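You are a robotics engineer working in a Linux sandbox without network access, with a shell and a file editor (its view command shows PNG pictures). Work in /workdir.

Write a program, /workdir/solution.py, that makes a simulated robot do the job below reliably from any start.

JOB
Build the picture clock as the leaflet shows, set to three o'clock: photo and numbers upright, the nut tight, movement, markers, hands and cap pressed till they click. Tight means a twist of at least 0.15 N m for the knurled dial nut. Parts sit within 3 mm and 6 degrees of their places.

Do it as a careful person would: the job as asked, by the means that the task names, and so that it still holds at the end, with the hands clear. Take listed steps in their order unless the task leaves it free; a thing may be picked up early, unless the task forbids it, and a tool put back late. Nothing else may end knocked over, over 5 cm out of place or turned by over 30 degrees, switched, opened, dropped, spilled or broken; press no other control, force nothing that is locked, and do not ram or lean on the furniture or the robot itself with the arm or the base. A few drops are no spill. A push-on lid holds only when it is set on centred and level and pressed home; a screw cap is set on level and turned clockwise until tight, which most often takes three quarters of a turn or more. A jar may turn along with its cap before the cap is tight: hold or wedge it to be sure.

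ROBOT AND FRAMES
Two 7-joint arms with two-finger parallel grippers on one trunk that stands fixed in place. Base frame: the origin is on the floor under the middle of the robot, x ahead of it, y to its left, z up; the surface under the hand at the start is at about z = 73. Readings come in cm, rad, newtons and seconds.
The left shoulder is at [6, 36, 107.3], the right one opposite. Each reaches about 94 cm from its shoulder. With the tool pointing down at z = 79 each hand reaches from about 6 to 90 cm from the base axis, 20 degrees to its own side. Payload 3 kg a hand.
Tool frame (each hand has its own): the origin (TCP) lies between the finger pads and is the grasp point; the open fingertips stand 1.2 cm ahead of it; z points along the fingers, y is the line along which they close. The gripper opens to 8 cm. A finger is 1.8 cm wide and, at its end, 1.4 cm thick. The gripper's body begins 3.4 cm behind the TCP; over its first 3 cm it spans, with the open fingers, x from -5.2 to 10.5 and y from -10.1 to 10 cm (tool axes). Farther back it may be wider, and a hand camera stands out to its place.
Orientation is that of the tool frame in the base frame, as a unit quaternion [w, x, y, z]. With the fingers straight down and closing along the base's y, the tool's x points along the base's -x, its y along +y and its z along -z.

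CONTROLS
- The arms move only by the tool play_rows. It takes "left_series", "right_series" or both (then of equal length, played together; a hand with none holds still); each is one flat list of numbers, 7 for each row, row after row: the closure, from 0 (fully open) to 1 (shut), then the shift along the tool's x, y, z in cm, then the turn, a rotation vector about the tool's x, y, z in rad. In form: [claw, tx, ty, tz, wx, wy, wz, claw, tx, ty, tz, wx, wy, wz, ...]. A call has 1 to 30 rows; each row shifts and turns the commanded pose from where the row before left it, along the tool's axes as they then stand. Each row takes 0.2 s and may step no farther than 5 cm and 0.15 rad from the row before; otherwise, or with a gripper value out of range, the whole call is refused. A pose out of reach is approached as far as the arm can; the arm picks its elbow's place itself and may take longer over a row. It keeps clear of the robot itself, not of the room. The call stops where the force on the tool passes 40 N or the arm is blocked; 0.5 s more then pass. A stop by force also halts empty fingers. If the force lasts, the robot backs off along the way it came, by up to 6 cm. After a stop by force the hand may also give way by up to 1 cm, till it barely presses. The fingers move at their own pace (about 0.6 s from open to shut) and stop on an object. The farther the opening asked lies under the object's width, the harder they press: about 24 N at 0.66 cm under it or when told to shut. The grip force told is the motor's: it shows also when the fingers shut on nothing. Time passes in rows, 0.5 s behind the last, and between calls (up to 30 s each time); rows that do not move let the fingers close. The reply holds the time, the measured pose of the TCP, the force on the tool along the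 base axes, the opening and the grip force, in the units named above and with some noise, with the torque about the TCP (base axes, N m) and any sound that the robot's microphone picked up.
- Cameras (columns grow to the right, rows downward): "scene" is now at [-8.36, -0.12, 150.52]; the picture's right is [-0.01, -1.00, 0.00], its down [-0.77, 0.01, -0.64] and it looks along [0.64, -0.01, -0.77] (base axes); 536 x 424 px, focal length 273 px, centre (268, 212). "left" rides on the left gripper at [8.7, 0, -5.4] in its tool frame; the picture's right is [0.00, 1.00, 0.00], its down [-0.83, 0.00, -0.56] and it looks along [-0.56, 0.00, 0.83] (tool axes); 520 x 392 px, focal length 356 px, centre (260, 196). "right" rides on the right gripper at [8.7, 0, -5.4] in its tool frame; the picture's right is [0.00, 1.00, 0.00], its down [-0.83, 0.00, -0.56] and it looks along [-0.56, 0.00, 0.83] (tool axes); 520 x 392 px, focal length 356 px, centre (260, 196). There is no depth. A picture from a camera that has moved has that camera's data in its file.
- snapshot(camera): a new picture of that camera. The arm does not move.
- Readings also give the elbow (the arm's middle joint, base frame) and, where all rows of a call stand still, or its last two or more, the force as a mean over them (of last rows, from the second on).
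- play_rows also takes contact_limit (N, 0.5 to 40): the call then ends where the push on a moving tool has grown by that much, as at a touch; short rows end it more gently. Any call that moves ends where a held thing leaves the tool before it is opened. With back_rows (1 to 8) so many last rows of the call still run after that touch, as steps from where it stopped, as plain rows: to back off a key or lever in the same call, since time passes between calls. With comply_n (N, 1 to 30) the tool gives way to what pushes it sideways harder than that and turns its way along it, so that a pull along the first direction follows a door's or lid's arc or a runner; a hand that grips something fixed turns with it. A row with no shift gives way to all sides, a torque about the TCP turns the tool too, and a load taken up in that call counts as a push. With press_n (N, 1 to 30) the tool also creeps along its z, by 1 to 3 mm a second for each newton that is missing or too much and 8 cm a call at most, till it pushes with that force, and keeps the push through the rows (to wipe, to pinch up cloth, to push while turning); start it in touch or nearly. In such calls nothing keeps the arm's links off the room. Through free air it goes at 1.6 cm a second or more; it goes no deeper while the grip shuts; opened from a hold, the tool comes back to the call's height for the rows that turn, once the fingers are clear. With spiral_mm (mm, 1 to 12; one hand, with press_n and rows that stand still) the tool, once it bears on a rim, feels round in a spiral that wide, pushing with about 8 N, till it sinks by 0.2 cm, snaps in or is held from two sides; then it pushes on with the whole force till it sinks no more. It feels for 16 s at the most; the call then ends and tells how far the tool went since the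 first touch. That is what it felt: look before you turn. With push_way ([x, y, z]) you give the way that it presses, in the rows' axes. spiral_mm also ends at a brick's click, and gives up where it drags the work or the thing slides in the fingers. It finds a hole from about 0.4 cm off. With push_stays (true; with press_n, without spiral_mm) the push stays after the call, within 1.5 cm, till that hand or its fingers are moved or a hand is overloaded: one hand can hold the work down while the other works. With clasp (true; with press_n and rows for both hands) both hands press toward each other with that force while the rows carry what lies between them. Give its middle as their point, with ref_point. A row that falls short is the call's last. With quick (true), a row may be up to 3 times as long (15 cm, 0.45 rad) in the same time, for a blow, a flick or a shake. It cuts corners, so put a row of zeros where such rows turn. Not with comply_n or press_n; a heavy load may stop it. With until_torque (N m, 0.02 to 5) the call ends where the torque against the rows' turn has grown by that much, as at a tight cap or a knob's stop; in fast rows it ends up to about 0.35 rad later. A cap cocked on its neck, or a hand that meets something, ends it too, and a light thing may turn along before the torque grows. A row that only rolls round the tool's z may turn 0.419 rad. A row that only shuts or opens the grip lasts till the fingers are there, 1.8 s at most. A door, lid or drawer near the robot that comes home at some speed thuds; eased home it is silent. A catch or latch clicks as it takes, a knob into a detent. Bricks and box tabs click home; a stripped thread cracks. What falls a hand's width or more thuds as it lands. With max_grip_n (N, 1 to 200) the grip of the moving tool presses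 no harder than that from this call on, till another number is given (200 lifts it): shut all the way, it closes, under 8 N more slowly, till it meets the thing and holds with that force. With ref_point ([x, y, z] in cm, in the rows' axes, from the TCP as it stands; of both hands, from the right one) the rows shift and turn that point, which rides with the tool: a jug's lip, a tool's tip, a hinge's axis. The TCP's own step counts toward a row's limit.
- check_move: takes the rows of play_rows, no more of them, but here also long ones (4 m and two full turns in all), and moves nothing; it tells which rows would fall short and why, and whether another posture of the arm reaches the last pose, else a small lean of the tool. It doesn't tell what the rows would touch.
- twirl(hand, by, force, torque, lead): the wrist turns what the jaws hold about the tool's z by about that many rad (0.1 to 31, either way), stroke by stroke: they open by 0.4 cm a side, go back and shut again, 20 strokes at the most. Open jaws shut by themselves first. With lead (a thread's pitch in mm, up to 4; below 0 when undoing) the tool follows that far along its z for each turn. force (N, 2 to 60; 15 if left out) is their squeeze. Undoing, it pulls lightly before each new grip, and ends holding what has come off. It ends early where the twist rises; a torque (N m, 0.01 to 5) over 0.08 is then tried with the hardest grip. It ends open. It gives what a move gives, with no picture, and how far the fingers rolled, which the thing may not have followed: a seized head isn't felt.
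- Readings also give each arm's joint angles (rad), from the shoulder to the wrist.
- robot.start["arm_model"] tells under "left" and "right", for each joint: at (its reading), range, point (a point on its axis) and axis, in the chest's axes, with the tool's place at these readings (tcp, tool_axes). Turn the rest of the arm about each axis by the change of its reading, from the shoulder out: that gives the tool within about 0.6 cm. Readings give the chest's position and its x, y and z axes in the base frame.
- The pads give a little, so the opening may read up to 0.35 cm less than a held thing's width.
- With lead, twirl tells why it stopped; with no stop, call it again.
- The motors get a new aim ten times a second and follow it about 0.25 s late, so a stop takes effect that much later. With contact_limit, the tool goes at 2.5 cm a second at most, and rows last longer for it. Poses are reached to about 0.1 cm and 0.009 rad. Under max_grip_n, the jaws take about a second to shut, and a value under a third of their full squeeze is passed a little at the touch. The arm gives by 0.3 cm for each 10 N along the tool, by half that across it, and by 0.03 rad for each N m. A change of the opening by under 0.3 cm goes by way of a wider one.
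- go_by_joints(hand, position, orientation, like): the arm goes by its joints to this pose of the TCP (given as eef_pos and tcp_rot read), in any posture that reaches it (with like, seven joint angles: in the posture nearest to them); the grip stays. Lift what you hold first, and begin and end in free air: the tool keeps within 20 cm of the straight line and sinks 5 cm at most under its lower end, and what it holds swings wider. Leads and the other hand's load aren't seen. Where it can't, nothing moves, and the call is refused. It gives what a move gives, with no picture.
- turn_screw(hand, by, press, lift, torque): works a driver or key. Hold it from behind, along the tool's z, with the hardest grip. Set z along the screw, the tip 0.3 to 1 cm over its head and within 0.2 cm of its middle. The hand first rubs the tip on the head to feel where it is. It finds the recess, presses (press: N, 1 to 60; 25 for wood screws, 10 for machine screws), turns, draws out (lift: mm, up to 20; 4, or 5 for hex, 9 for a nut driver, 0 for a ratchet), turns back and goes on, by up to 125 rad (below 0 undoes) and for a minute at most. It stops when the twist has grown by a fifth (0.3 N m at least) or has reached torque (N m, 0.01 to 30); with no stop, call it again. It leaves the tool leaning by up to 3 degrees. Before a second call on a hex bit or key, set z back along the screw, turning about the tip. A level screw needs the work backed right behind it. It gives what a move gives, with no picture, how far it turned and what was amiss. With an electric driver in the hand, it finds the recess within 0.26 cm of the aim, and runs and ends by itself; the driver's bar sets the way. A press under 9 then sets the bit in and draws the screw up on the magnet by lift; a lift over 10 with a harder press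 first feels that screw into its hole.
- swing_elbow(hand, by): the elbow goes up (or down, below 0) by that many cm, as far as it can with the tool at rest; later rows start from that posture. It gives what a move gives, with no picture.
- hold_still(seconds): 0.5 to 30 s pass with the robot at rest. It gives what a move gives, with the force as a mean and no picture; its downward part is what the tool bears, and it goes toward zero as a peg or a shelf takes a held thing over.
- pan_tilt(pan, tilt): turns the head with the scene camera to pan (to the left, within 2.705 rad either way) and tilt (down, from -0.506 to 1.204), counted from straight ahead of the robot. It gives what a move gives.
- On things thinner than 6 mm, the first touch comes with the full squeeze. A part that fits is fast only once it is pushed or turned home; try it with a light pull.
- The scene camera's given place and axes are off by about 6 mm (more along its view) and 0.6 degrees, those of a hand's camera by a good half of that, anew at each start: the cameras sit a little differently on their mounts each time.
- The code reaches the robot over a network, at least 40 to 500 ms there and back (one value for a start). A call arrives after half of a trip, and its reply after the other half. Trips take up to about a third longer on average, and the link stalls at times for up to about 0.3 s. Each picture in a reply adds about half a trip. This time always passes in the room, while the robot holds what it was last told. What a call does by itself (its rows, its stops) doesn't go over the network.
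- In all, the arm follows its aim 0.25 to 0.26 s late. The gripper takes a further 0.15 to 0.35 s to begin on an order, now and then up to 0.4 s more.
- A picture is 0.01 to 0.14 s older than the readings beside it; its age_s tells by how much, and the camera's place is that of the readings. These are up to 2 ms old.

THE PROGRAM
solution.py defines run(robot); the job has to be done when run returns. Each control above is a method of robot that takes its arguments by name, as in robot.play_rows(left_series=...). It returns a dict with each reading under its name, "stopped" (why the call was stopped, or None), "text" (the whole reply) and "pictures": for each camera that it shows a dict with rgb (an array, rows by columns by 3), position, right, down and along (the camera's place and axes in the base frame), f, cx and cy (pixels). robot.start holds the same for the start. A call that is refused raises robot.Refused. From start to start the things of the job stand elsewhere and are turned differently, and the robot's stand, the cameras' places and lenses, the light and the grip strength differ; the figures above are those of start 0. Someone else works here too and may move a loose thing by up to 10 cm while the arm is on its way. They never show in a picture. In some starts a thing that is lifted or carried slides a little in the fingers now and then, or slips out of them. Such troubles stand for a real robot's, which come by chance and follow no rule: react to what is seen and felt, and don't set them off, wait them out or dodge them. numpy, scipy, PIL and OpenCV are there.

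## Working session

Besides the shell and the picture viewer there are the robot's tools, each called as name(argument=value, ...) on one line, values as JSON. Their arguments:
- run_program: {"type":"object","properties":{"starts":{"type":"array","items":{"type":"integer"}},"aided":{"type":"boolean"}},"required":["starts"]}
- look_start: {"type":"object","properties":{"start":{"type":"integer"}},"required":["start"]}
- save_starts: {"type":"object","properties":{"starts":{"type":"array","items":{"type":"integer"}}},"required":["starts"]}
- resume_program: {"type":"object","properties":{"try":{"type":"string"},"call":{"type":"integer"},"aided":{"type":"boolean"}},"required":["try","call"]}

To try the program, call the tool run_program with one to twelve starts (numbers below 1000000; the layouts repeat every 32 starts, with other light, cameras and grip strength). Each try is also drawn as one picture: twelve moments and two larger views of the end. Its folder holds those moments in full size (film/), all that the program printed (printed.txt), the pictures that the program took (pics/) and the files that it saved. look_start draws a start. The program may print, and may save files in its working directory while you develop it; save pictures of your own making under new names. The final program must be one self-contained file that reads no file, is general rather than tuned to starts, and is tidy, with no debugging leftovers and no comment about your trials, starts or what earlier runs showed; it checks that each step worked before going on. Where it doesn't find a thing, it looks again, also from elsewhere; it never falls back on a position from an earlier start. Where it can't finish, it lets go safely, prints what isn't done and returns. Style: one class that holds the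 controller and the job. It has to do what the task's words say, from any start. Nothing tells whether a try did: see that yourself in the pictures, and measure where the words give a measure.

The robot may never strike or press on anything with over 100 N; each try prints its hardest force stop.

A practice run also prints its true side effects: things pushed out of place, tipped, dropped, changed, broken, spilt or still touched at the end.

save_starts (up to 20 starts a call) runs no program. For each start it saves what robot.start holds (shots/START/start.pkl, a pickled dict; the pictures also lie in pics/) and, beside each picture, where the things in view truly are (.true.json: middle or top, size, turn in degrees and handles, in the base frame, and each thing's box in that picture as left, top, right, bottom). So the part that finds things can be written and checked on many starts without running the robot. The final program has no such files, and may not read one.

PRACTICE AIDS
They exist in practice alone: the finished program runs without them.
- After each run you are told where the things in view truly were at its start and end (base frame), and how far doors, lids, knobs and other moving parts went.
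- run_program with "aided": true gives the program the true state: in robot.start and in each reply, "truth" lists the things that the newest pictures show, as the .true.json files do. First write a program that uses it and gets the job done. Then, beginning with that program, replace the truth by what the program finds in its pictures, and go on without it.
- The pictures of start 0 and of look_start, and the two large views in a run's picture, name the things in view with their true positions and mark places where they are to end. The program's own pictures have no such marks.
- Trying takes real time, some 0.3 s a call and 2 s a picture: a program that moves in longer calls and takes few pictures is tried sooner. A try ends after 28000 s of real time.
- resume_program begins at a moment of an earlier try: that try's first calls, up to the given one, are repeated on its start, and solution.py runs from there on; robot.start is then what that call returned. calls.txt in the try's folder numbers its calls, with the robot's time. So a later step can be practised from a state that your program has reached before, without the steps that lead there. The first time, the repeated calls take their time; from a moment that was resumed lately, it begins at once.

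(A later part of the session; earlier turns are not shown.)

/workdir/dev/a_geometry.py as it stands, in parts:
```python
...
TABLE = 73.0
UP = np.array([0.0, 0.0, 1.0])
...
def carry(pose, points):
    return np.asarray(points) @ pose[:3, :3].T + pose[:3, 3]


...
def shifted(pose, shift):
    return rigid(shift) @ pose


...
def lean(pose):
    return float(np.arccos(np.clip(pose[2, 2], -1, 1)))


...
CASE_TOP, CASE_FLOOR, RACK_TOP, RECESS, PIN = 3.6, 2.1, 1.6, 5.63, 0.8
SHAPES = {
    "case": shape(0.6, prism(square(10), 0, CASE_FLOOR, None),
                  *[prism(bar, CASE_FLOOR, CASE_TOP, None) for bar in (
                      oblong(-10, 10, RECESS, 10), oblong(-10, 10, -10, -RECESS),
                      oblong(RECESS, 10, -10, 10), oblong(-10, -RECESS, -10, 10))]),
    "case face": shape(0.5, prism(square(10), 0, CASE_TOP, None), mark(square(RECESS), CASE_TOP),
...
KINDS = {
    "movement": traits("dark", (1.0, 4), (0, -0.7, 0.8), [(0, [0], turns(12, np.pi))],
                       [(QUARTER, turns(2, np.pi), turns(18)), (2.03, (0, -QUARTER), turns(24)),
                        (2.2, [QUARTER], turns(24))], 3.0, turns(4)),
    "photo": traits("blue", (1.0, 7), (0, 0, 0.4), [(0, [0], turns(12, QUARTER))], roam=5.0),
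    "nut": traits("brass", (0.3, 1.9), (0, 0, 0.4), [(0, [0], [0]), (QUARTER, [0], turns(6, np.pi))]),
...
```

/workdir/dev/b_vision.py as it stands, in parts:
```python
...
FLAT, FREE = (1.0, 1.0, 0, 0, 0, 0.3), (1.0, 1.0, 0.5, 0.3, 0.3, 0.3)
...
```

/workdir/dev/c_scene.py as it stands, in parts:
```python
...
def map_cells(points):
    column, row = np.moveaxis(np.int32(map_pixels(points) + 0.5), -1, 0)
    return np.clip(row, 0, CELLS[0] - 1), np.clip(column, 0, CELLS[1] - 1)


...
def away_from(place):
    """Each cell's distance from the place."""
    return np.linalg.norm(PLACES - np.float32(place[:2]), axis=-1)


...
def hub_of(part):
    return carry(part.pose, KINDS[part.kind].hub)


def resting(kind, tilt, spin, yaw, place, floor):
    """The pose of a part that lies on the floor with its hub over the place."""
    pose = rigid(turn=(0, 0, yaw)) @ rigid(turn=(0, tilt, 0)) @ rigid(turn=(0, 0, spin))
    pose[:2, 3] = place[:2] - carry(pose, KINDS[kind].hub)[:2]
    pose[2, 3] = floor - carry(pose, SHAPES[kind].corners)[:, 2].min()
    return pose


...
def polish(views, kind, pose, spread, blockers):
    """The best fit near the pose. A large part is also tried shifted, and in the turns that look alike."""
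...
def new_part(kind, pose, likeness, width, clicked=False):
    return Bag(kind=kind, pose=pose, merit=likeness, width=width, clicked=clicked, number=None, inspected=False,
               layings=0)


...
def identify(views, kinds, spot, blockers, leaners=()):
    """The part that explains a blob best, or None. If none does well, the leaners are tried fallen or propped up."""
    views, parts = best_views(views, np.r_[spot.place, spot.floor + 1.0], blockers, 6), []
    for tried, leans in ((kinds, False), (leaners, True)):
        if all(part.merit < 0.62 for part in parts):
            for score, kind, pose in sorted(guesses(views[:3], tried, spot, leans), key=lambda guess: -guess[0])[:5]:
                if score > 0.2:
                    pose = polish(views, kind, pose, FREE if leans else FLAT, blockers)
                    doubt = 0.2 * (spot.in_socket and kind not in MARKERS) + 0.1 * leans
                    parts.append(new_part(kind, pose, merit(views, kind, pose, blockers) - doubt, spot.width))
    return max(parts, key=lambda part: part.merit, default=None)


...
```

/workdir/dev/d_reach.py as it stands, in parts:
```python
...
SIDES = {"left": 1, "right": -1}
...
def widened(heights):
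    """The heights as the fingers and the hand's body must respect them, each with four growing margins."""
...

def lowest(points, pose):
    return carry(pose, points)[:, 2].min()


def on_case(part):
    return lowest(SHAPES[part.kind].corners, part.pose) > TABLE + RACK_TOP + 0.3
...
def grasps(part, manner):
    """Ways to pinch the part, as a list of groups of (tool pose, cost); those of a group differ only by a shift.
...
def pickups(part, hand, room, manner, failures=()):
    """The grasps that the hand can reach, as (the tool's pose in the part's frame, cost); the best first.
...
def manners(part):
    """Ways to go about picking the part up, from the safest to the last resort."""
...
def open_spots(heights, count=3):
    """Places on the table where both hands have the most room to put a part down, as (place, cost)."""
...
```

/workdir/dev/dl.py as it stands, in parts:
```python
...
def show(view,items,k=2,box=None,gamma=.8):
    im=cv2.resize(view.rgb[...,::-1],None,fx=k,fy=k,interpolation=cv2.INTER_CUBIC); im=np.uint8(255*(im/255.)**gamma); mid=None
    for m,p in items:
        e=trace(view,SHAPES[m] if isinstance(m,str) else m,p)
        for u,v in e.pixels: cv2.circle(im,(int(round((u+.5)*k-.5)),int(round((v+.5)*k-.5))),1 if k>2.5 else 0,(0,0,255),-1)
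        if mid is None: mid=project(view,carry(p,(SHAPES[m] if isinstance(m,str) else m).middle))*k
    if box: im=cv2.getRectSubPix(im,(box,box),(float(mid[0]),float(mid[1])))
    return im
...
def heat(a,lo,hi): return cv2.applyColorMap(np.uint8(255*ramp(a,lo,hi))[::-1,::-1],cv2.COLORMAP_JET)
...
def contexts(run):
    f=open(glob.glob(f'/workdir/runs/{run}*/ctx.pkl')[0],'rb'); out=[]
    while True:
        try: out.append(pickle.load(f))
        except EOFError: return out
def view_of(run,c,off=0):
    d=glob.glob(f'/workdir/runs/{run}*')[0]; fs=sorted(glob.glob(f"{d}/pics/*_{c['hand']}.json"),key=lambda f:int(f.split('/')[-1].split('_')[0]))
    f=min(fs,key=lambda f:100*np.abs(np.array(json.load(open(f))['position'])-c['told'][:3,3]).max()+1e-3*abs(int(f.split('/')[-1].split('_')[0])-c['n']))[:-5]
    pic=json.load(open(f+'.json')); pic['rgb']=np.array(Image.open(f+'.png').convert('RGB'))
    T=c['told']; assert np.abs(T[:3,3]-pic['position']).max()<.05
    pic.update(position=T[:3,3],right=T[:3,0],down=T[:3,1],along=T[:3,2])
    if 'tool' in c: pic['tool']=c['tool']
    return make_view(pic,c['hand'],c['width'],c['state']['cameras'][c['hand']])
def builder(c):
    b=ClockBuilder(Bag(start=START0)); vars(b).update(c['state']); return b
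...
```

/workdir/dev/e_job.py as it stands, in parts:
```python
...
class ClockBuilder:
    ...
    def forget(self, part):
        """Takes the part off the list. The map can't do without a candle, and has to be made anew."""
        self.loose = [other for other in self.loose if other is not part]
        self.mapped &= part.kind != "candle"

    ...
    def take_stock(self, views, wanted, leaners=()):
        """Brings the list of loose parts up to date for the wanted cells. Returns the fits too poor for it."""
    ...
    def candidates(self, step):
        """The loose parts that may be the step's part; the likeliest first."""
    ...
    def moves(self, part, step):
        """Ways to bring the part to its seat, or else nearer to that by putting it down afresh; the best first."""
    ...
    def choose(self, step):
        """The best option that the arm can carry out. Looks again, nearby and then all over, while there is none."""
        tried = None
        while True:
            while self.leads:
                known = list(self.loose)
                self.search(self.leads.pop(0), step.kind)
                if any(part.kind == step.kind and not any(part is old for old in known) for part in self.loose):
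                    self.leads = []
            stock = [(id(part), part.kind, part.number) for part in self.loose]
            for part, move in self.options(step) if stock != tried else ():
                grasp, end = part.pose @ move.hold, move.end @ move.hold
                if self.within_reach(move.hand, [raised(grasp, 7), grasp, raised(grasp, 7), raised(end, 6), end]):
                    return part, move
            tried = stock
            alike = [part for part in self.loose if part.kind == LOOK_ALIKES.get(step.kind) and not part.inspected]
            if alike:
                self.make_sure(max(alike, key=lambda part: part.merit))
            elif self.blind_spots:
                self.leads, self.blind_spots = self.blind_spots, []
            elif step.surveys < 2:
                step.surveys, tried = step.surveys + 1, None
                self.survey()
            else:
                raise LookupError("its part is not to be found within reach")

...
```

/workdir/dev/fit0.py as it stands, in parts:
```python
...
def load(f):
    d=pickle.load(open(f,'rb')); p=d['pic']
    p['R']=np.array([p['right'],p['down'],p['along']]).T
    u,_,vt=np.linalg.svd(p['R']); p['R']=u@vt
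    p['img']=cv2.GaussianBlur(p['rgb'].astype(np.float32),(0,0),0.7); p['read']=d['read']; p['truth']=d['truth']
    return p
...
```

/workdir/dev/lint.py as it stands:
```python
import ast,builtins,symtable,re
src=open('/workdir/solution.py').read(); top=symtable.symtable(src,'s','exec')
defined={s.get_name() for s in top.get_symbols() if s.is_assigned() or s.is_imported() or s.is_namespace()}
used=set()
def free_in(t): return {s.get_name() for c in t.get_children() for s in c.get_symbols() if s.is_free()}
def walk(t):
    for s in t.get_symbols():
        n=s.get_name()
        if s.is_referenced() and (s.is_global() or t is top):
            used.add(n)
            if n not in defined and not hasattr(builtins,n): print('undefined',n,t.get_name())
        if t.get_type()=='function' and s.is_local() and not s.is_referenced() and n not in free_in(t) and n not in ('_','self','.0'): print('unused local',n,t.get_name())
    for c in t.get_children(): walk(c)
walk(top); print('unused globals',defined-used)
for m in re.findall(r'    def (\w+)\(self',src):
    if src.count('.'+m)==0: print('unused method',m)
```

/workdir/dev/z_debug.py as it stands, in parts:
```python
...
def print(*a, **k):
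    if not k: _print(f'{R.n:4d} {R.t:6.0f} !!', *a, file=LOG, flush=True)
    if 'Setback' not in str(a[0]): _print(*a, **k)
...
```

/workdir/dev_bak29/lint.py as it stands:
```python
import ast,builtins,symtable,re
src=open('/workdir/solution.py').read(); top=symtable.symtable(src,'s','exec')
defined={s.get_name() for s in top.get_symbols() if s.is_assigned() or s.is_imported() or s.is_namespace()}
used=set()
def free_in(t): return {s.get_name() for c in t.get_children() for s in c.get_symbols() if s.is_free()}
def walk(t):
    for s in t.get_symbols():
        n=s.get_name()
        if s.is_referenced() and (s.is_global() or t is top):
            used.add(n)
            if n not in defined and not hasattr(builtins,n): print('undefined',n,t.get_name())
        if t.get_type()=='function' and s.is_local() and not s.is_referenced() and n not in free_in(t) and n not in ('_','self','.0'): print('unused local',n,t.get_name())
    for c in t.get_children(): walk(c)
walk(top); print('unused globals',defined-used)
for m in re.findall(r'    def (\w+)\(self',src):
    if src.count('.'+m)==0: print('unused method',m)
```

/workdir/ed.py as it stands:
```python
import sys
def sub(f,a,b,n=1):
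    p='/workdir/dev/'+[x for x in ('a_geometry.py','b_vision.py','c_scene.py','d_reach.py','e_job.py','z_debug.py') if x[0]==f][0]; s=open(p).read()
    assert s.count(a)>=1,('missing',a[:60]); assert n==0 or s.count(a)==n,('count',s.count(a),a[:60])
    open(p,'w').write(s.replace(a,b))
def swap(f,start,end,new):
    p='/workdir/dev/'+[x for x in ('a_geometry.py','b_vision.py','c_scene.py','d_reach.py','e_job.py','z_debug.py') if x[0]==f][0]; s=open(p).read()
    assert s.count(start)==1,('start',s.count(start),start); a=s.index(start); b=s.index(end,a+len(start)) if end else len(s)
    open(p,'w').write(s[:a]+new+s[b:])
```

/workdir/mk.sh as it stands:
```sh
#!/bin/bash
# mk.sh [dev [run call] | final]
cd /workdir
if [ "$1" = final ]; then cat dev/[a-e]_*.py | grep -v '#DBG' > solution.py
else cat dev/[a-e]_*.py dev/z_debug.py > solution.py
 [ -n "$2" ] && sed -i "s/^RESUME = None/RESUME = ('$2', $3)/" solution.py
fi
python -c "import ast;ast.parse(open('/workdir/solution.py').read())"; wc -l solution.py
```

```bash
cd /workdir; sed -n 1,254p dev/a_geometry.py
```

```text
"""Builds the picture clock as its leaflet shows it, set to three o'clock.

Every part is a small solid model. Parts are found, and followed in the fingers, by laying
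the model's edges on the pictures of the hand cameras. Lengths are in cm, angles in rad.
"""
import re
from itertools import combinations, cycle, product
from types import SimpleNamespace as Bag

import cv2
import numpy as np
from scipy import ndimage
from scipy.spatial.transform import Rotation

TABLE = 73.0
UP = np.array([0.0, 0.0, 1.0])
QUARTER = np.pi / 2


# ---------------------------------------------------------------- poses (4 x 4 matrices)

def rigid(at=(0, 0, 0), turn=(0, 0, 0)):
    pose = np.eye(4)
    pose[:3, :3] = cv2.Rodrigues(np.array(turn, float))[0]
    pose[:3, 3] = at
    return pose


def yawed(at, yaw):
    return rigid(at, (0, 0, yaw))


def inverse(pose):
    return np.linalg.inv(pose)


def carry(pose, points):
    return np.asarray(points) @ pose[:3, :3].T + pose[:3, 3]


def nudged(pose, step):
    """The pose shifted by step[:3] and turned about its own origin by step[3:], in outer axes."""
    out = rigid(turn=step[3:]) @ pose
    out[:3, 3] = pose[:3, 3] + step[:3]
    return out


def shifted(pose, shift):
    return rigid(shift) @ pose


def turn_between(first, second):
    return Rotation.from_matrix(second[:3, :3] @ first[:3, :3].T).as_rotvec()


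def angle_between(first, second):
    return float(np.linalg.norm(turn_between(first, second)))


def gap(first, second):
    """Level distance between two poses."""
    return float(np.hypot(*(first[:2, 3] - second[:2, 3])))


def heading(pose):
    return float(np.arctan2(pose[1, 0], pose[0, 0]))


def lean(pose):
    return float(np.arccos(np.clip(pose[2, 2], -1, 1)))


def wrap(angle, period=2 * np.pi):
    return (angle + period / 2) % period - period / 2


def unit(vectors):
    return vectors / np.maximum(np.linalg.norm(vectors, axis=-1, keepdims=True), 1e-9)


def best_pair(scored):
    """Of the pairs (score, thing), the one with the highest score."""
    return max(scored, key=lambda pair: pair[0])


def best_of(scored):
    return best_pair(scored)[1]


def tool_pose(at, yaw, pitch=0.0):
    """Fingers down. At yaw 0 they close along y; pitch swings them away from the camera's side."""
    return yawed(at, yaw) @ rigid(turn=(0, np.pi - pitch, 0))


# ---------------------------------------------------------------- solid models

def ring(radius, x=0.0, y=0.0, count=24):
    angle = (np.arange(count) + 0.5) * 2 * np.pi / count
    return np.c_[x + radius * np.cos(angle), y + radius * np.sin(angle)]


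def oblong(x0, x1, y0, y1):
    return np.array([(x0, y0), (x1, y0), (x1, y1), (x0, y1)], float)


def square(half, x=0.0, y=0.0):
    return oblong(x - half, x + half, y - half, y + half)


def solid(outline, levels, paint):
    """A convex body: the outline (anticlockwise), scaled at each (scale, height) of levels."""
    rings = np.array([np.c_[np.multiply(outline, s), np.full(len(outline), z)] for s, z in levels])
    ahead = np.roll(rings, -1, axis=1)
    sides = unit(np.cross(ahead[:-1] - rings[:-1], rings[1:] - rings[:-1]))
    lid = np.broadcast_to(UP, rings[:1].shape)
    faces = np.concatenate([-lid, sides, lid])
    edges = [(rings, ahead, faces[:-1], faces[1:], True),
             (rings[:-1], rings[1:], np.roll(sides, 1, axis=1), sides, len(outline) < 12)]
    normals = np.vstack([-UP, sides.reshape(-1, 3), UP])
    anchors = np.vstack([rings[0, 0], rings[:-1].reshape(-1, 3), rings[-1, 0]])
    return Bag(edges=edges, paint=paint, corners=rings.reshape(-1, 3),
               planes=(normals, (normals * anchors).sum(1)))


def prism(outline, low, high, paint):
    return solid(outline, [(1, low), (1, high)], paint)


def lathe(levels, paint):
    return solid(ring(1.0), levels, paint)


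def mark(outline, height, facing=1):
    """A line on a level face: the rim of a hole, or print."""
    points = np.c_[outline, np.full(len(outline), height)]
    normal = np.broadcast_to(UP * facing, points.shape)
    return Bag(edges=[(points, np.roll(points, -1, axis=0), normal, normal, True)], paint=None, corners=None)


def shape(spacing, *pieces, probe=0.11):
    """Pieces joined into a model that holds points along all of its edges."""
    rows = []
    for piece in pieces:
        for *arrays, sharp in piece.edges:
            for start, end, one, other in zip(*(np.reshape(a, (-1, 3)) for a in arrays)):
                length = np.linalg.norm(end - start)
                count = max(1, round(length / spacing))
                for share in (np.arange(count) + 0.5) / count:
                    rows.append((start + share * (end - start), (end - start) / length, one, other,
                                 length / count, sharp, PAINTS.index(piece.paint)))
    points, along, one, other, length, sharp, paint = (np.array(column) for column in zip(*rows))
    bodies = [piece for piece in pieces if piece.corners is not None]
    corners = np.vstack([body.corners for body in bodies])
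    return Bag(points=points, along=along, one=one, other=other, length=length, sharp=sharp, paint=paint,
               bodies=bodies, corners=corners, middle=(corners.min(0) + corners.max(0)) / 2,
               extent=np.linalg.norm(np.ptp(corners, axis=0)) / 2, probe=probe)


def clock_hand(hole, blade):
    return shape(0.3, prism(ring(0.9), 0, 0.8, "dark"), prism(np.array(blade), 0, 0.15, "dark"),
                 mark(ring(hole, count=12), 0.8), mark(ring(hole, count=12), 0, -1))


PAINTS = ("no wood", "brass", "dark", "blue", None)
SHOWS_AS = np.float32([(1, 0, 1, 1), (0, 1, 0, 0), (0, 0, 1, 0), (0, 0, 0, 1)])  # dark and blue are no wood either
TILE_HOLES = {9: (-7.8, 0), 6: (0, -7.8), 3: (7.8, 0), 12: (0, 7.8)}
STUD_HOLES = [(4.5, 7.8), (7.8, 4.5), (7.8, -4.5), (4.5, -7.8), (-4.5, -7.8), (-7.8, -4.5), (-7.8, 4.5), (-4.5, 7.8)]
RACK_SQUARE_HOLES = [(-8.1, 5.6), (2.7, 0), (8.1, 0), (-2.7, -5.6)]
RACK_ROUND_HOLES = [h for h in product((-8.1, -2.7, 2.7, 8.1), (-5.6, 0, 5.6)) if h not in RACK_SQUARE_HOLES]
POCKET = [(-2.53, -3.63), (2.53, -3.63), (2.53, -2.1), (4.6, -2.1), (4.6, 0.7), (2.53, 0.7), (2.53, 2.23),
          (-2.53, 2.23), (-2.53, 0.7), (-4.6, 0.7), (-4.6, -2.1), (-2.53, -2.1)]
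CASE_TOP, CASE_FLOOR, RACK_TOP, RECESS, PIN = 3.6, 2.1, 1.6, 5.63, 0.8

SHAPES = {
    "case": shape(0.6, prism(square(10), 0, CASE_FLOOR, None),
                  *[prism(bar, CASE_FLOOR, CASE_TOP, None) for bar in (
                      oblong(-10, 10, RECESS, 10), oblong(-10, 10, -10, -RECESS),
                      oblong(RECESS, 10, -10, 10), oblong(-10, -RECESS, -10, 10))]),
    "case face": shape(0.5, prism(square(10), 0, CASE_TOP, None), mark(square(RECESS), CASE_TOP),
                       *[mark(square(0.62, *h), CASE_TOP) for h in TILE_HOLES.values()],
                       *[mark(ring(0.41, *h, count=10), CASE_TOP) for h in STUD_HOLES]),
    "pocket": shape(0.4, prism(square(0.01), 0, 0.01, None), mark(np.array(POCKET), CASE_FLOOR)),
    "rack": shape(0.5, prism(oblong(-10.6, 10.6, -8.2, 8.2), 0, RACK_TOP, None),
                  *[mark(square(0.62, *h), RACK_TOP) for h in RACK_SQUARE_HOLES],
                  *[mark(ring(0.42, *h, count=10), RACK_TOP) for h in RACK_ROUND_HOLES]),
    "movement": shape(0.35, prism(oblong(-2.5, 2.5, -3.6, 2.2), 0, 1.6, "no wood"),
                      mark(oblong(-1.83, 1.83, -3.05, -1.8), 1.6), prism(ring(0.6, count=16), 1.6, 4.0, None),
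                      prism(ring(0.4, count=12), 4.0, 4.9, None), prism(ring(0.2, count=12), 4.9, 6.3, None),
                      probe=0.45),
    "photo": shape(0.5, prism(square(5.6), 0, 0.4, "no wood"), prism(ring(1.68), 0.4, 1.4, None),
                   mark(ring(0.66, count=12), 1.4), probe=0.6),
    "nut": shape(0.3, lathe([(1.2, 0), (1.3, 0.12), (1.3, 0.68), (1.2, 0.8)], "brass"),
                 mark(ring(0.63, count=16), 0.8), mark(ring(0.63, count=16), 0, -1)),
    "tile": shape(0.25, prism(square(1.27), PIN, 1.67, "dark"), prism(square(0.58), 0, PIN, "dark")),
    "stud": shape(0.2, lathe([(0.78, 0.78), (0.78, 1.52), (0.66, 1.67)], "brass"),
                  solid(ring(1.0, count=12), [(0.33, 0), (0.4, 0.08), (0.4, 0.78)], "brass")),
    "hour": clock_hand(0.44, [(0.8, -0.28), (2.65, -0.58), (4.2, -0.08), (4.2, 0.08), (2.65, 0.58), (0.8, 0.28)]),
    "minute": clock_hand(0.24, [(0.28, 0.8), (0.4, 3.8), (0.08, 6.2), (-0.08, 6.2), (-0.4, 3.8), (-0.28, 0.8)]),
    "cap": shape(0.2, lathe([(0.81, 0), (0.81, 0.8), (0.46, 1.1)], "brass"), mark(ring(0.24, count=8), 0, -1)),
    "candle": shape(0.4, prism(ring(1.1), 0, 8.0, "no wood"), prism(square(0.04), 8.0, 8.8, None), probe=0.3),
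    "leaflet": shape(5.0, prism(oblong(0, 0.3, -21, 21), 0, 29.7, None)),
    "hanger": shape(0.5, prism(oblong(-1.5, 1.5, 10, 12.7), 0, 0.6, None)),
}


def turns(count, period=2 * np.pi):
    return np.arange(count) * period / count


def traits(paint, widths, hub, rests, falls=(), roam=0.5, twins=(0,)):
    """How to know a part: the paint and half widths of its blob, the middle of its thickest piece, the
    (tilt, spins, yaws) that it usually rests in and those that only a fall leaves it in, how far the
    blob may lie from that middle, and turns that look alike."""
    return Bag(paint=paint, widths=widths, hub=np.array(hub, float), rests=rests, falls=list(falls), roam=roam,
               twins=twins)


def either_face(yaws):
    return [(0, [0], yaws), (np.pi, [0], yaws)]


KINDS = {
    "movement": traits("dark", (1.0, 4), (0, -0.7, 0.8), [(0, [0], turns(12, np.pi))],
                       [(QUARTER, turns(2, np.pi), turns(18)), (2.03, (0, -QUARTER), turns(24)),
                        (2.2, [QUARTER], turns(24))], 3.0, turns(4)),
    "photo": traits("blue", (1.0, 7), (0, 0, 0.4), [(0, [0], turns(12, QUARTER))], roam=5.0),
    "nut": traits("brass", (0.3, 1.9), (0, 0, 0.4), [(0, [0], [0]), (QUARTER, [0], turns(6, np.pi))]),
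    "tile": traits("dark", (0.5, 2.3), (0, 0, 1.25),
                   either_face(turns(6, QUARTER)) + [(0.85, [0], turns(16)), (QUARTER, [0], turns(16))], roam=1.0),
    "stud": traits("brass", (0.3, 1.5), (0, 0, 1.25),
                   either_face([0]) + [(1.1, [0], turns(12)), (QUARTER, [0], turns(12))]),
    "hour": traits("dark", (0.5, 1.5), (0, 0, 0.4), [(0, [0], turns(24))],
                   [(np.pi, [0], turns(24)), (QUARTER, (1.45, -1.45), turns(24))], 0.9),
    "minute": traits("dark", (0.5, 1.5), (0, 0, 0.4), [(0, [0], turns(36))],
                     [(np.pi, [0], turns(36)), (QUARTER, (-0.13, 3.27), turns(36))], 0.9),
    "cap": traits("brass", (0.3, 1.5), (0, 0, 0.5), either_face([0]) + [(QUARTER, [0], turns(8))]),
    "candle": traits("no wood", (0.5, 1.5), (0, 0, 4), [(0, [0], [0])]),
}
SIX = [(0.3, 0.62), (0.05, 0.72), (-0.22, 0.56), (-0.34, 0.12), (-0.26, -0.28), (0, -0.44), (0.26, -0.32),
       (0.35, -0.04), (0.24, 0.2), (0, 0.27), (-0.3, 0.08)]
NUMERALS = {
    6: [SIX],
    9: [[(-x, 0.28 - y) for x, y in SIX]],
    3: [[(-0.32, 0.52), (0, 0.72), (0.3, 0.55), (0.26, 0.26), (-0.05, 0.15), (0.28, 0.04), (0.34, -0.22), (0, -0.44),
         (-0.34, -0.24)]],
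    12: [[(-0.78, 0.5), (-0.46, 0.72), (-0.46, -0.44)], [(-0.78, -0.44), (-0.16, -0.44)],
         [(0.18, 0.5), (0.48, 0.72), (0.78, 0.52), (0.68, 0.2), (0.18, -0.3), (0.18, -0.44), (0.8, -0.44)]],
}
ROUND = ("nut", "stud", "cap", "candle")
MARKERS = ("tile", "stud")
LARGE = ("movement", "photo")
SPINNING = ("movement", "photo", "hour", "minute")  # pinched by a round piece
LOOK_ALIKES = {"tile": "tile", "stud": "cap", "cap": "stud", "hour": "minute", "minute": "hour"}
LEAFLET_LEAN = 0.32
```

```bash
cd /workdir; cat > dev/q82.py <<'E'
exec(open('/workdir/dev/dl.py').read())
run='043_start322'
C=contexts(run); c=[c for c in C if c['n']>=361][0]; print(c['n'])
b=builder(c); part=[p for p in b.loose if p.kind=='tile'][0]; print(vars(part))
step=b.steps[len(b.fitted)]; print(step.name, len(b.failures))
heights=b.heights(part); room=widened(heights); spots=open_spots(heights); print(spots)
i,j=map_cells(hub_of(part))
cv2.imwrite('/workdir/v/a.png',np.hstack([cv2.resize(heat(heights,0,6)[130:420,200:520],None,fx=2.7,fy=2.7,interpolation=0)[:783],show(view_of(run,c),[('tile',part.pose)],2)[:783]]))
for m in manners(part)[:7]:
    print(vars(m),len(grasps(part,m)),[len(pickups(part,h,room,m,b.failures)) for h in SIDES])
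E
timeout 200 python dev/q82.py
```

```text
363
{'kind': 'tile', 'pose': array([[ 0.256,  0.64 , -0.725, 44.143],
       [-0.966,  0.186, -0.178, -0.134],
       [ 0.021,  0.746,  0.666, 73.312],
       [ 0.   ,  0.   ,  0.   ,  1.   ]]), 'merit': np.float64(0.5533289745905899), 'width': 1.2467256784439087, 'clicked': False, 'number': 12, 'inspected': False, 'layings': 0}
tile 12 0Traceback (most recent call last):
  File "/workdir/dev/q82.py", line 6, in <module>
    heights=b.heights(part); room=widened(heights); spots=open_spots(heights); print(spots)
  File "/workdir/dev/e_job.py", line 170, in heights
    return np.maximum(self.obstacles, relief(self.solids(*without)))
           ~~~~~~~~~~^^^^^^^^^^^^^^^^^^^^^^^^^^^^^^^^^^^^^^^^^^^^^^^
TypeError: '>=' not supported between instances of 'NoneType' and 'float'
```

View /workdir/v/a.png

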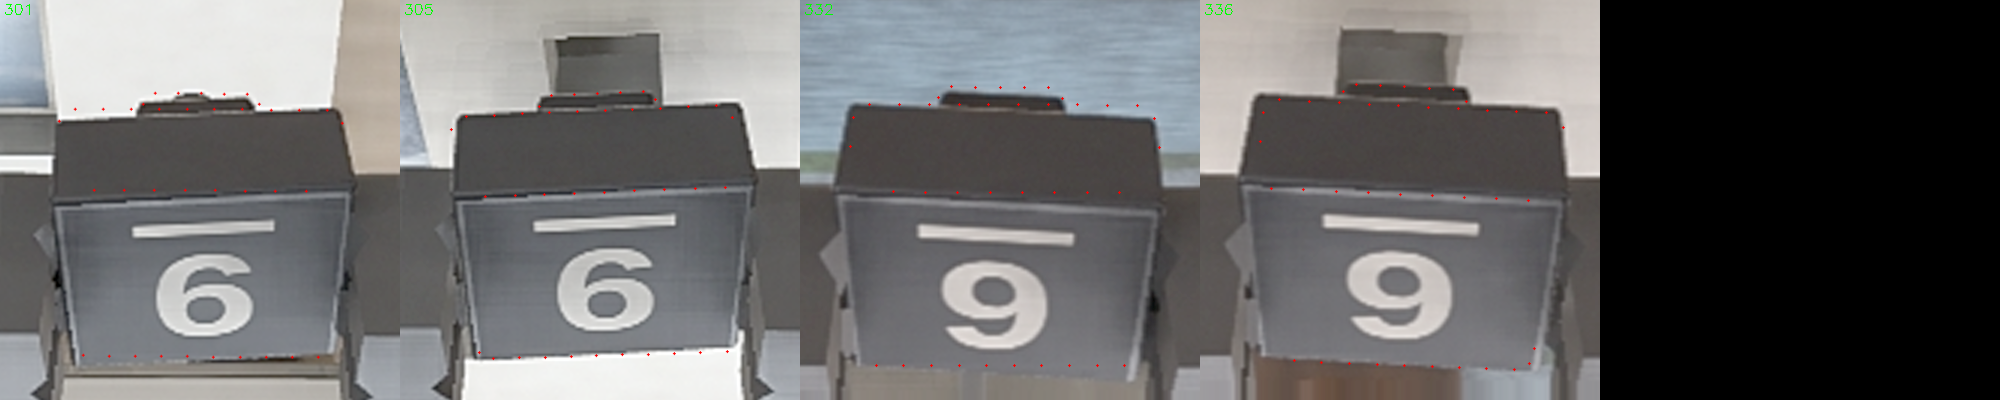

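```bash
cd /workdir; ls runs/043_start322; grep -n "maps" dev/z_debug.py | cut -c1-250; cat >> dev/dl.py <<'E'
def full(run,n):
    c=[c for c in contexts(run) if c['n']>=n][0]; b=builder(c)
    fs=sorted(glob.glob(f'/workdir/runs/{run}*/maps*.pkl'),key=lambda f:int(f.split('maps')[-1][:-4]))
    f=[f for f in fs if int(f.split('maps')[-1][:-4])<=c['n']][-1]
    m=pickle.load(open(f,'rb')); b.walls,b.obstacles=m[:2] if not isinstance(m,dict) else (m['walls'],m['obstacles'])
    return c,b
E
sed -i 's/^C=contexts.*/c,b=full(run,361)/; s/^b=builder(c); //' dev/q82.py; timeout 200 python dev/q82.py
```

```text
calls.txt
ctx.pkl
film
film.png
log.txt
maps500.pkl
maps619.pkl
maps71.pkl
pics
printed.txt
solution.py
st
truth.pkl
46:        pickle.dump((np.float16(s.walls), np.float16(s.obstacles)), open(f'maps{R.n}.pkl', 'wb'))
123:            f = max((int(f[4:-4]) for f in os.listdir(d) if f.startswith('maps') and int(f[4:-4]) <= n))
124:            B.walls, B.obstacles = map(np.float32, pickle.load(open(f'{d}/maps{f}.pkl', 'rb')))
125:            pickle.dump((np.float16(B.walls), np.float16(B.obstacles)), open(f'maps{n}.pkl', 'wb'))
{'kind': 'tile', 'pose': array([[ 0.256,  0.64 , -0.725, 44.143],
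       [-0.966,  0.186, -0.178, -0.134],
       [ 0.021,  0.746,  0.666, 73.312],
       [ 0.   ,  0.   ,  0.   ,  1.   ]]), 'merit': np.float64(0.5533289745905899), 'width': 1.2467256784439087, 'clicked': False, 'number': 12, 'inspected': False, 'layings': 0}
tile 12 0
[(array([44.,  0.]), np.float64(0.0)), (array([44., -7.]), np.float64(0.0506198347107438)), (array([44.,  7.]), np.float64(0.0506198347107438))]
{'opening': 3.8, 'lenient': False, 'rough': False, 'aside': 0, 'drags': False} 38 [0, 0]
{'opening': 3.1, 'lenient': False, 'rough': False, 'aside': 0, 'drags': False} 38 [0, 0]
{'opening': 2.95, 'lenient': True, 'rough': False, 'aside': 0, 'drags': False} 38 [0, 0]
{'opening': 4.0, 'lenient': True, 'rough': True, 'aside': 0, 'drags': False} 912 [0, 0]
{'opening': 3.6, 'lenient': True, 'rough': True, 'aside': 0, 'drags': False} 570 [0, 0]
{'opening': 3.2, 'lenient': True, 'rough': True, 'aside': 0, 'drags': False} 228 [0, 0]
{'opening': 4.5, 'lenient': False, 'rough': True, 'aside': 1, 'drags': False} 240 [0, 0]
```

```bash
cd /workdir; python - <<'E'
from ed import *
sub('d','''def lowest(points, pose):
    return carry(pose, points)[:, 2].min()


''','')
sub('a','''def nudged(pose, step):''','''def lowest(points, pose):
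    return carry(pose, points)[:, 2].min()


def nudged(pose, step):''')
sub('a','''CASE_TOP, CASE_FLOOR, RACK_TOP, RECESS, PIN = 3.6, 2.1, 1.6, 5.63, 0.8''','''CASE_TOP, PHOTO_TOP, CASE_FLOOR, RACK_TOP, RECESS, PIN = 3.6, 2.7, 2.1, 1.6, 5.63, 0.8''')
sub('c','''    pose[2, 3] = floor - carry(pose, SHAPES[kind].corners)[:, 2].min()
    return pose
''','''    pose[2, 3] = floor - lowest(SHAPES[kind].corners, pose)
    return pose


def grounded(kind, pose):
    """The pose, lifted out of the surface that a fit has let the part sink into."""
    depths = TABLE + np.array([0, RACK_TOP, CASE_FLOOR, PHOTO_TOP, CASE_TOP]) - lowest(SHAPES[kind].corners, pose)
    return shifted(pose, max(0, depths[0], *depths[depths < 0.25]) * UP)
''')
sub('c','''                    pose = polish(views, kind, pose, FREE if leans else FLAT, blockers)
''','''                    if leans:
                        pose = grounded(kind, polish(views, kind, pose, FREE, blockers))
                    pose = polish(views, kind, pose, FLAT, blockers)
''')
sub('e','''                step.surveys, tried = step.surveys + 1, None
''','''                step.surveys, tried = step.surveys + 1, None
                for part in self.candidates(step):
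                    self.forget(part)
''')
E
cat > dev/q82.py <<'E'
exec(open('/workdir/dev/dl.py').read())
run='043_start322'
c,b=full(run,361)
part=[p for p in b.loose if p.kind=='tile'][0]
step=b.steps[len(b.fitted)]
print('before',lowest(SHAPES['tile'].corners,part.pose), next(b.moves(part,step),None) is not None)
part.pose=grounded('tile',part.pose); m=next(b.moves(part,step)); print('after',m.cost,m.rough,np.degrees(lean(m.end)))
V=[view_of(run,c) for c in contexts(run) if 354<c['n']<=360]; b.forget(part); print(len(V))
b.take_stock(V,away_from(np.array([43.3,-.5]))<16,['tile']); print([(p.kind,p.number,p.pose[:3,3],np.degrees(lean(p.pose)),p.merit) for p in b.loose if p.kind=='tile'])
b.loose=[p for p in b.loose if p.kind!='tile']
rng=np.random.default_rng(0)
for k in ['nut','tile','stud','hour','minute','cap']:
    step=[s for s in b.steps if s.kind==k][-1]; b.fitted=b.steps[:b.steps.index(step)]
    for tilt,spins,yaws in KINDS[k].rests+KINDS[k].falls:
        out=[]
        for i in range(3):
            pose=resting(k,tilt,rng.choice(spins),rng.uniform(0,6.28),np.array([44+rng.uniform(-4,4),rng.uniform(-20,0)]),TABLE)
            pose=grounded(k,nudged(pose,np.r_[0,0,rng.normal()*.15,rng.normal(size=3)*.05]))
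            p=new_part(k,pose,.6,1); p.number=step.number; b.loose.append(p)
            m=next(b.moves(p,step),None); b.forget(p); out.append(None if m is None else (round(m.cost,1),'R'*m.rough,round(np.degrees(lean(m.end)))))
        print(k,round(tilt,2),out,flush=True)
E
timeout 550 python dev/q82.py
```

```text
before 72.8668698995279 False
after 1.8148333234521241 False 0.0
2
[('tile', 12, array([44.121, -0.124, 73.445]), np.float64(48.25659461670157), np.float64(0.5088116309943466))]
nut 0 [(np.float64(0.1), '', 0), (np.float64(0.2), '', 0), (np.float64(0.1), '', 0)]
nut 1.57 [(np.float64(5.3), '', 32), (np.float64(5.2), '', 32), (np.float64(5.2), '', 32)]
tile 0 [(np.float64(0.9), '', 0), (np.float64(0.2), '', 0), (np.float64(0.7), '', 0)]
tile 3.14 [(np.float64(7.5), '', 109), (np.float64(7.6), '', 106), (np.float64(8.2), '', 104)]
tile 0.85 [(np.float64(1.7), '', 0), (np.float64(4.1), '', 0), (np.float64(1.8), '', 0)]
tile 1.57 [(np.float64(4.1), '', 9), (np.float64(5.2), '', 32), (np.float64(5.5), '', 32)]
stud 0 [(np.float64(0.2), '', 0), (np.float64(0.2), '', 0), (np.float64(0.2), '', 0)]
stud 3.14 [(np.float64(8.4), '', 102), (np.float64(7.9), '', 107), (np.float64(7.9), '', 102)]
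stud 1.1 [(np.float64(1.7), '', 0), (np.float64(2.2), '', 0), (np.float64(1.6), '', 0)]
stud 1.57 [(np.float64(5.0), '', 32), (np.float64(4.8), '', 9), (np.float64(5.0), '', 32)]
hour 0 [(np.float64(0.8), '', 0), (np.float64(0.9), '', 0), (np.float64(0.5), '', 0)]
hour 3.14 [(np.float64(7.4), '', 95), (np.float64(7.7), '', 92), (np.float64(7.7), '', 91)]
hour 1.57 [(np.float64(14.1), '', 32), (np.float64(13.9), '', 32), (np.float64(13.3), '', 32)]
minute 0 [(np.float64(0.6), '', 0), (np.float64(0.3), '', 0), (np.float64(0.5), '', 0)]
minute 3.14 [(np.float64(8.3), '', 94), (np.float64(8.1), '', 91), (np.float64(7.5), '', 93)]
minute 1.57 [(np.float64(13.5), '', 32), (np.float64(14.2), '', 32), (np.float64(13.4), '', 32)]
cap 0 [(np.float64(0.0), '', 0), (np.float64(0.1), '', 0), (np.float64(0.0), '', 0)]
cap 3.14 [(np.float64(7.0), '', 113), (np.float64(7.4), '', 104), (np.float64(7.4), '', 107)]
cap 1.57 [(np.float64(5.1), '', 32), (np.float64(5.3), '', 32), (np.float64(5.0), '', 32)]
```

```bash
cd /workdir; for s in 326 327 329; do echo == $s; grep "choose\|Setback\| new \|sure \|home False" runs/043_start$s/log.txt | grep -v "final cost [0-3]\." | cut -c1-210; done; grep -c "home False" runs/043*/log.txt | tr '\n' ' '; for r in runs/043_*; do echo -n "$r: "; grep "verify tile" $r/log.txt | tail -4 | sed 's/.*r\[//; s/\].*//' | awk '{printf "%s ", $3}'; echo -n " | "; grep "verify \(hour\|minute\)" $r/log.txt | tail -4 | sed 's/.*r\[//; s/\]//' | awk '{printf "%s (%s) ", $3, $4}'; echo; done
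```

```text
== 326
 288    567   choose tile12[52.21 0.47 73.44 h63.8 l48.7] m0.57 left    ROUGH cost 14.6 open 4.0 [53.04 0.05 74.35 y-94 p0] -> [42.26 -5.73 74.35 y-154 p0]
 312    609     new ['tile[41.32 -4.82 74.27 h-63.3 l90.0] m0.60'] gone []
 316    618   choose tile[41.32 -4.82 74.27 h-63.3 l90.0] m0.60 right    aside cost 3.9 open 3.8 [41.97 -6.12 74.64 y117 p-32] -> [41.81 -11.65 74.58 y87 p49]
 322    628   choose tile12[41.25 -4.77 74.27 h25.9 l90.0] m0.79 right    aside cost 3.9 open 3.8 [41.89 -6.07 74.64 y116 p-32] -> [42.35 -4.81 74.58 y-4 p49]
 387    723 !! Setback: the part slipped out of the fingers
 394    731     new ['stud[47.23 -9.41 74.67 h178.1 l180.0] m0.56'] gone []
 398    741   choose stud[73.67 18.00 73.00 h-1.2 l0.0] m0.54 left    aside cost 1.7 open 2.8 [73.67 18.00 75.28 y-31 p-0] -> [39.60 -5.00 75.28 y-61 p-0]
 484    873   choose stud[43.65 26.14 73.00 h-0.3 l0.0] m0.53 left    aside cost 2.0 open 2.8 [43.65 26.14 75.28 y-0 p-0] -> [39.60 -5.00 75.28 y-30 p-0]
 550    969 !! Setback: the part slipped out of the fingers
 551    970 !! Setback: the arm was stopped: stopped in row 1 (right hand): the held thing left the tool; the commanded pose is now the measured one
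 558    978     new ['stud[39.85 4.12 73.00 h0.1 l0.0] m0.60'] gone []
 645   1108   choose stud[47.23 -9.41 74.67 h178.1 l180.0] m0.56 right    aside cost 9.0 open 2.8 [46.89 -9.20 74.63 y148 p46] -> [42.73 1.13 74.60 y118 p-28]
 675   1159     new ['stud[42.92 0.65 73.34 h113.0 l63.0] m0.49'] gone []
 679   1168   choose stud[42.92 0.65 73.34 h113.0 l63.0] m0.49 left    aside cost 1.6 open 2.8 [42.42 1.82 74.57 y-67 p-18] -> [42.48 0.58 74.69 y-127 p45]
== 327
 251    583   choose tile3[77.81 23.67 73.00 h-110.7 l0.0] m0.59 left    aside cost 1.7 open 3.8 [77.81 23.67 75.28 y-21 p-0] -> [40.40 -1.20 75.28 y-21 p-0]
 357    758   choose stud[78.05 12.85 73.00 h-2.8 l0.0] m0.59 left    aside cost 1.6 open 2.8 [78.05 12.85 75.28 y-93 p-0] -> [40.40 -1.20 75.28 y-123 p-0]
 412    854   choose stud[78.68 18.43 73.00 h-1.8 l0.0] m0.58 left    aside cost 2.8 open 2.8 [78.79 18.60 75.28 y-122 p-0] -> [40.58 -1.11 75.28 y-152 p-0]
 479    971 !! Setback: the part slipped out of the fingers
 486    978     new ['stud[84.38 14.12 74.67 h176.6 l180.0] m0.48'] gone []
 521   1038   choose stud[64.35 25.43 73.00 h-0.8 l0.0] m0.52 left    aside cost 4.1 open 2.8 [64.36 25.63 75.52 y-91 p20] -> [43.30 -3.23 75.52 y-121 p20]
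 601   1172   choose stud[75.39 17.27 73.77 h-1.8 l90.0] m0.57 left    aside cost 7.0 open 2.8 [76.59 17.23 74.48 y-2 p9] -> [43.70 -0.48 74.60 y-122 p-26]
 631   1227     new ['stud[44.02 -0.22 73.77 h-119.5 l90.0] m0.54'] gone []
 634   1233   choose stud[44.02 -0.22 73.77 h-119.5 l90.0] m0.54 left    aside cost 4.8 open 2.8 [43.24 -1.62 74.61 y-120 p50] -> [44.29 0.51 74.75 y-120 p-31]
 691   1332   choose stud[84.38 14.12 74.67 h176.6 l180.0] m0.48 left    aside cost 9.1 open 2.8 [84.38 14.12 74.64 y-63 p-32] -> [44.01 0.02 74.59 y-123 p48]
 719   1379     new ['minute[57.24 10.31 73.00 h-179.9 l0.0] m0.39', 'stud[43.78 -0.69 73.34 h54.7 l63.0] m0.59'] gone []
 722   1385   choose stud[43.78 -0.69 73.34 h54.7 l63.0] m0.59 left    aside cost 1.6 open 2.8 [44.51 0.35 74.57 y-125 p-18] -> [43.95 -0.52 74.69 y-95 p45]
== 329
 115    226 !! Setback: the part slipped out of the fingers
 122    235     new ['photo0[71.63 -54.87 73.00 h-32.4 l0.0] m0.89'] gone []
 310    697   choose tile12[54.33 23.15 73.00 h-156.5 l0.0] m0.70 left    aside cost 1.9 open 3.8 [54.15 23.07 75.28 y-156 p-0] -> [43.78 1.00 75.28 y-96 p-0]
 585   1182   choose hour[90.03 -37.08 73.00 h18.3 l0.0] m0.62 right    aside cost 7.3 open 3.0 [89.76 -37.37 74.68 y48 p-29] -> [43.62 6.87 74.68 y18 p-29]
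 622   1254 !! Setback: the part slipped out of the fingers
 623   1255 !! Setback: the arm was stopped: stopped in row 1 (right hand): the held thing left the tool; the commanded pose is now the measured one
 630   1266     new ['hour[44.44 6.80 73.00 h-14.7 l0.0] m0.62'] gone []
runs/043_start321/log.txt:0 runs/043_start322/log.txt:0 runs/043_start323/log.txt:0 runs/043_start324/log.txt:1 runs/043_start325/log.txt:0 runs/043_start326/log.txt:0 runs/043_start327/log.txt:0 runs/043_start328/log.txt:0 runs/043_start329/log.txt:0 runs/043_start330/log.txt:0 runs/043_start331/log.txt:0 runs/043_start321: 0.57 -0.13 0.11 -0.33  | 0.28 (0.74) 1.26 (0.69) 0.02 (0.68) 0.82 (0.65) 
runs/043_start322: -0.18 -0.51 0.24  | 
runs/043_start323: -0.26 0.31 -0.31 0.03  | 0.85 (0.76) -0.02 (0.81) 0.98 (0.7) 0.18 (0.67) 
runs/043_start324: 0.25 -0.76 -0.09 0.29  | 2.06 (0.69) -0.03 (0.78) 1.89 (0.64) -0.39 (0.65) 
runs/043_start325: -0.44 -0.18 -0.27 0.31  | -1.09 (0.71) -0.03 (0.81) -0.71 (0.7) -0.03 (0.67) 
runs/043_start326: -0.58 0.24 0.3 0.33  | -1.83 (0.66) 1.77 (0.73) -1.28 (0.63) 1.4 (0.6) 
runs/043_start327: 1.06 -0.19 0.05 -0.43  | -0.92 (0.69) 0.67 (0.81) -0.35 (0.61) 0.84 (0.63) 
runs/043_start328: 0.13 -0.44 0.09 0.36  | 0.2 (0.75) 0.27 (0.8) -0.27 (0.62) 0.35 (0.64) 
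runs/043_start329: -0.56 0.11 0.61 -0.53  | -0.72 (0.7) 2.1 (0.79) 0.12 (0.68) 1.85 (0.62) 
runs/043_start330: -0. 0.17 0.21 -0.02  | -1.46 (0.64) -0.3 (0.76) -1.7 (0.62) -0.52 (0.51) 
runs/043_start331: 0.28 -0.59 0.78 0.68  | -0.19 (0.74) 0.17 (0.76) -0.41 (0.66) 0.09 (0.7) 
```

```bash
cd /workdir; python dev/lint.py 2>&1 | grep -v "unused local" | head; ./mk.sh dev
```

```text
undefined B call
undefined R log
undefined R true_near
undefined R look
undefined R survey
undefined R attempt
undefined R unwind
undefined RNG play
undefined R play
undefined R print
2234 solution.py
```

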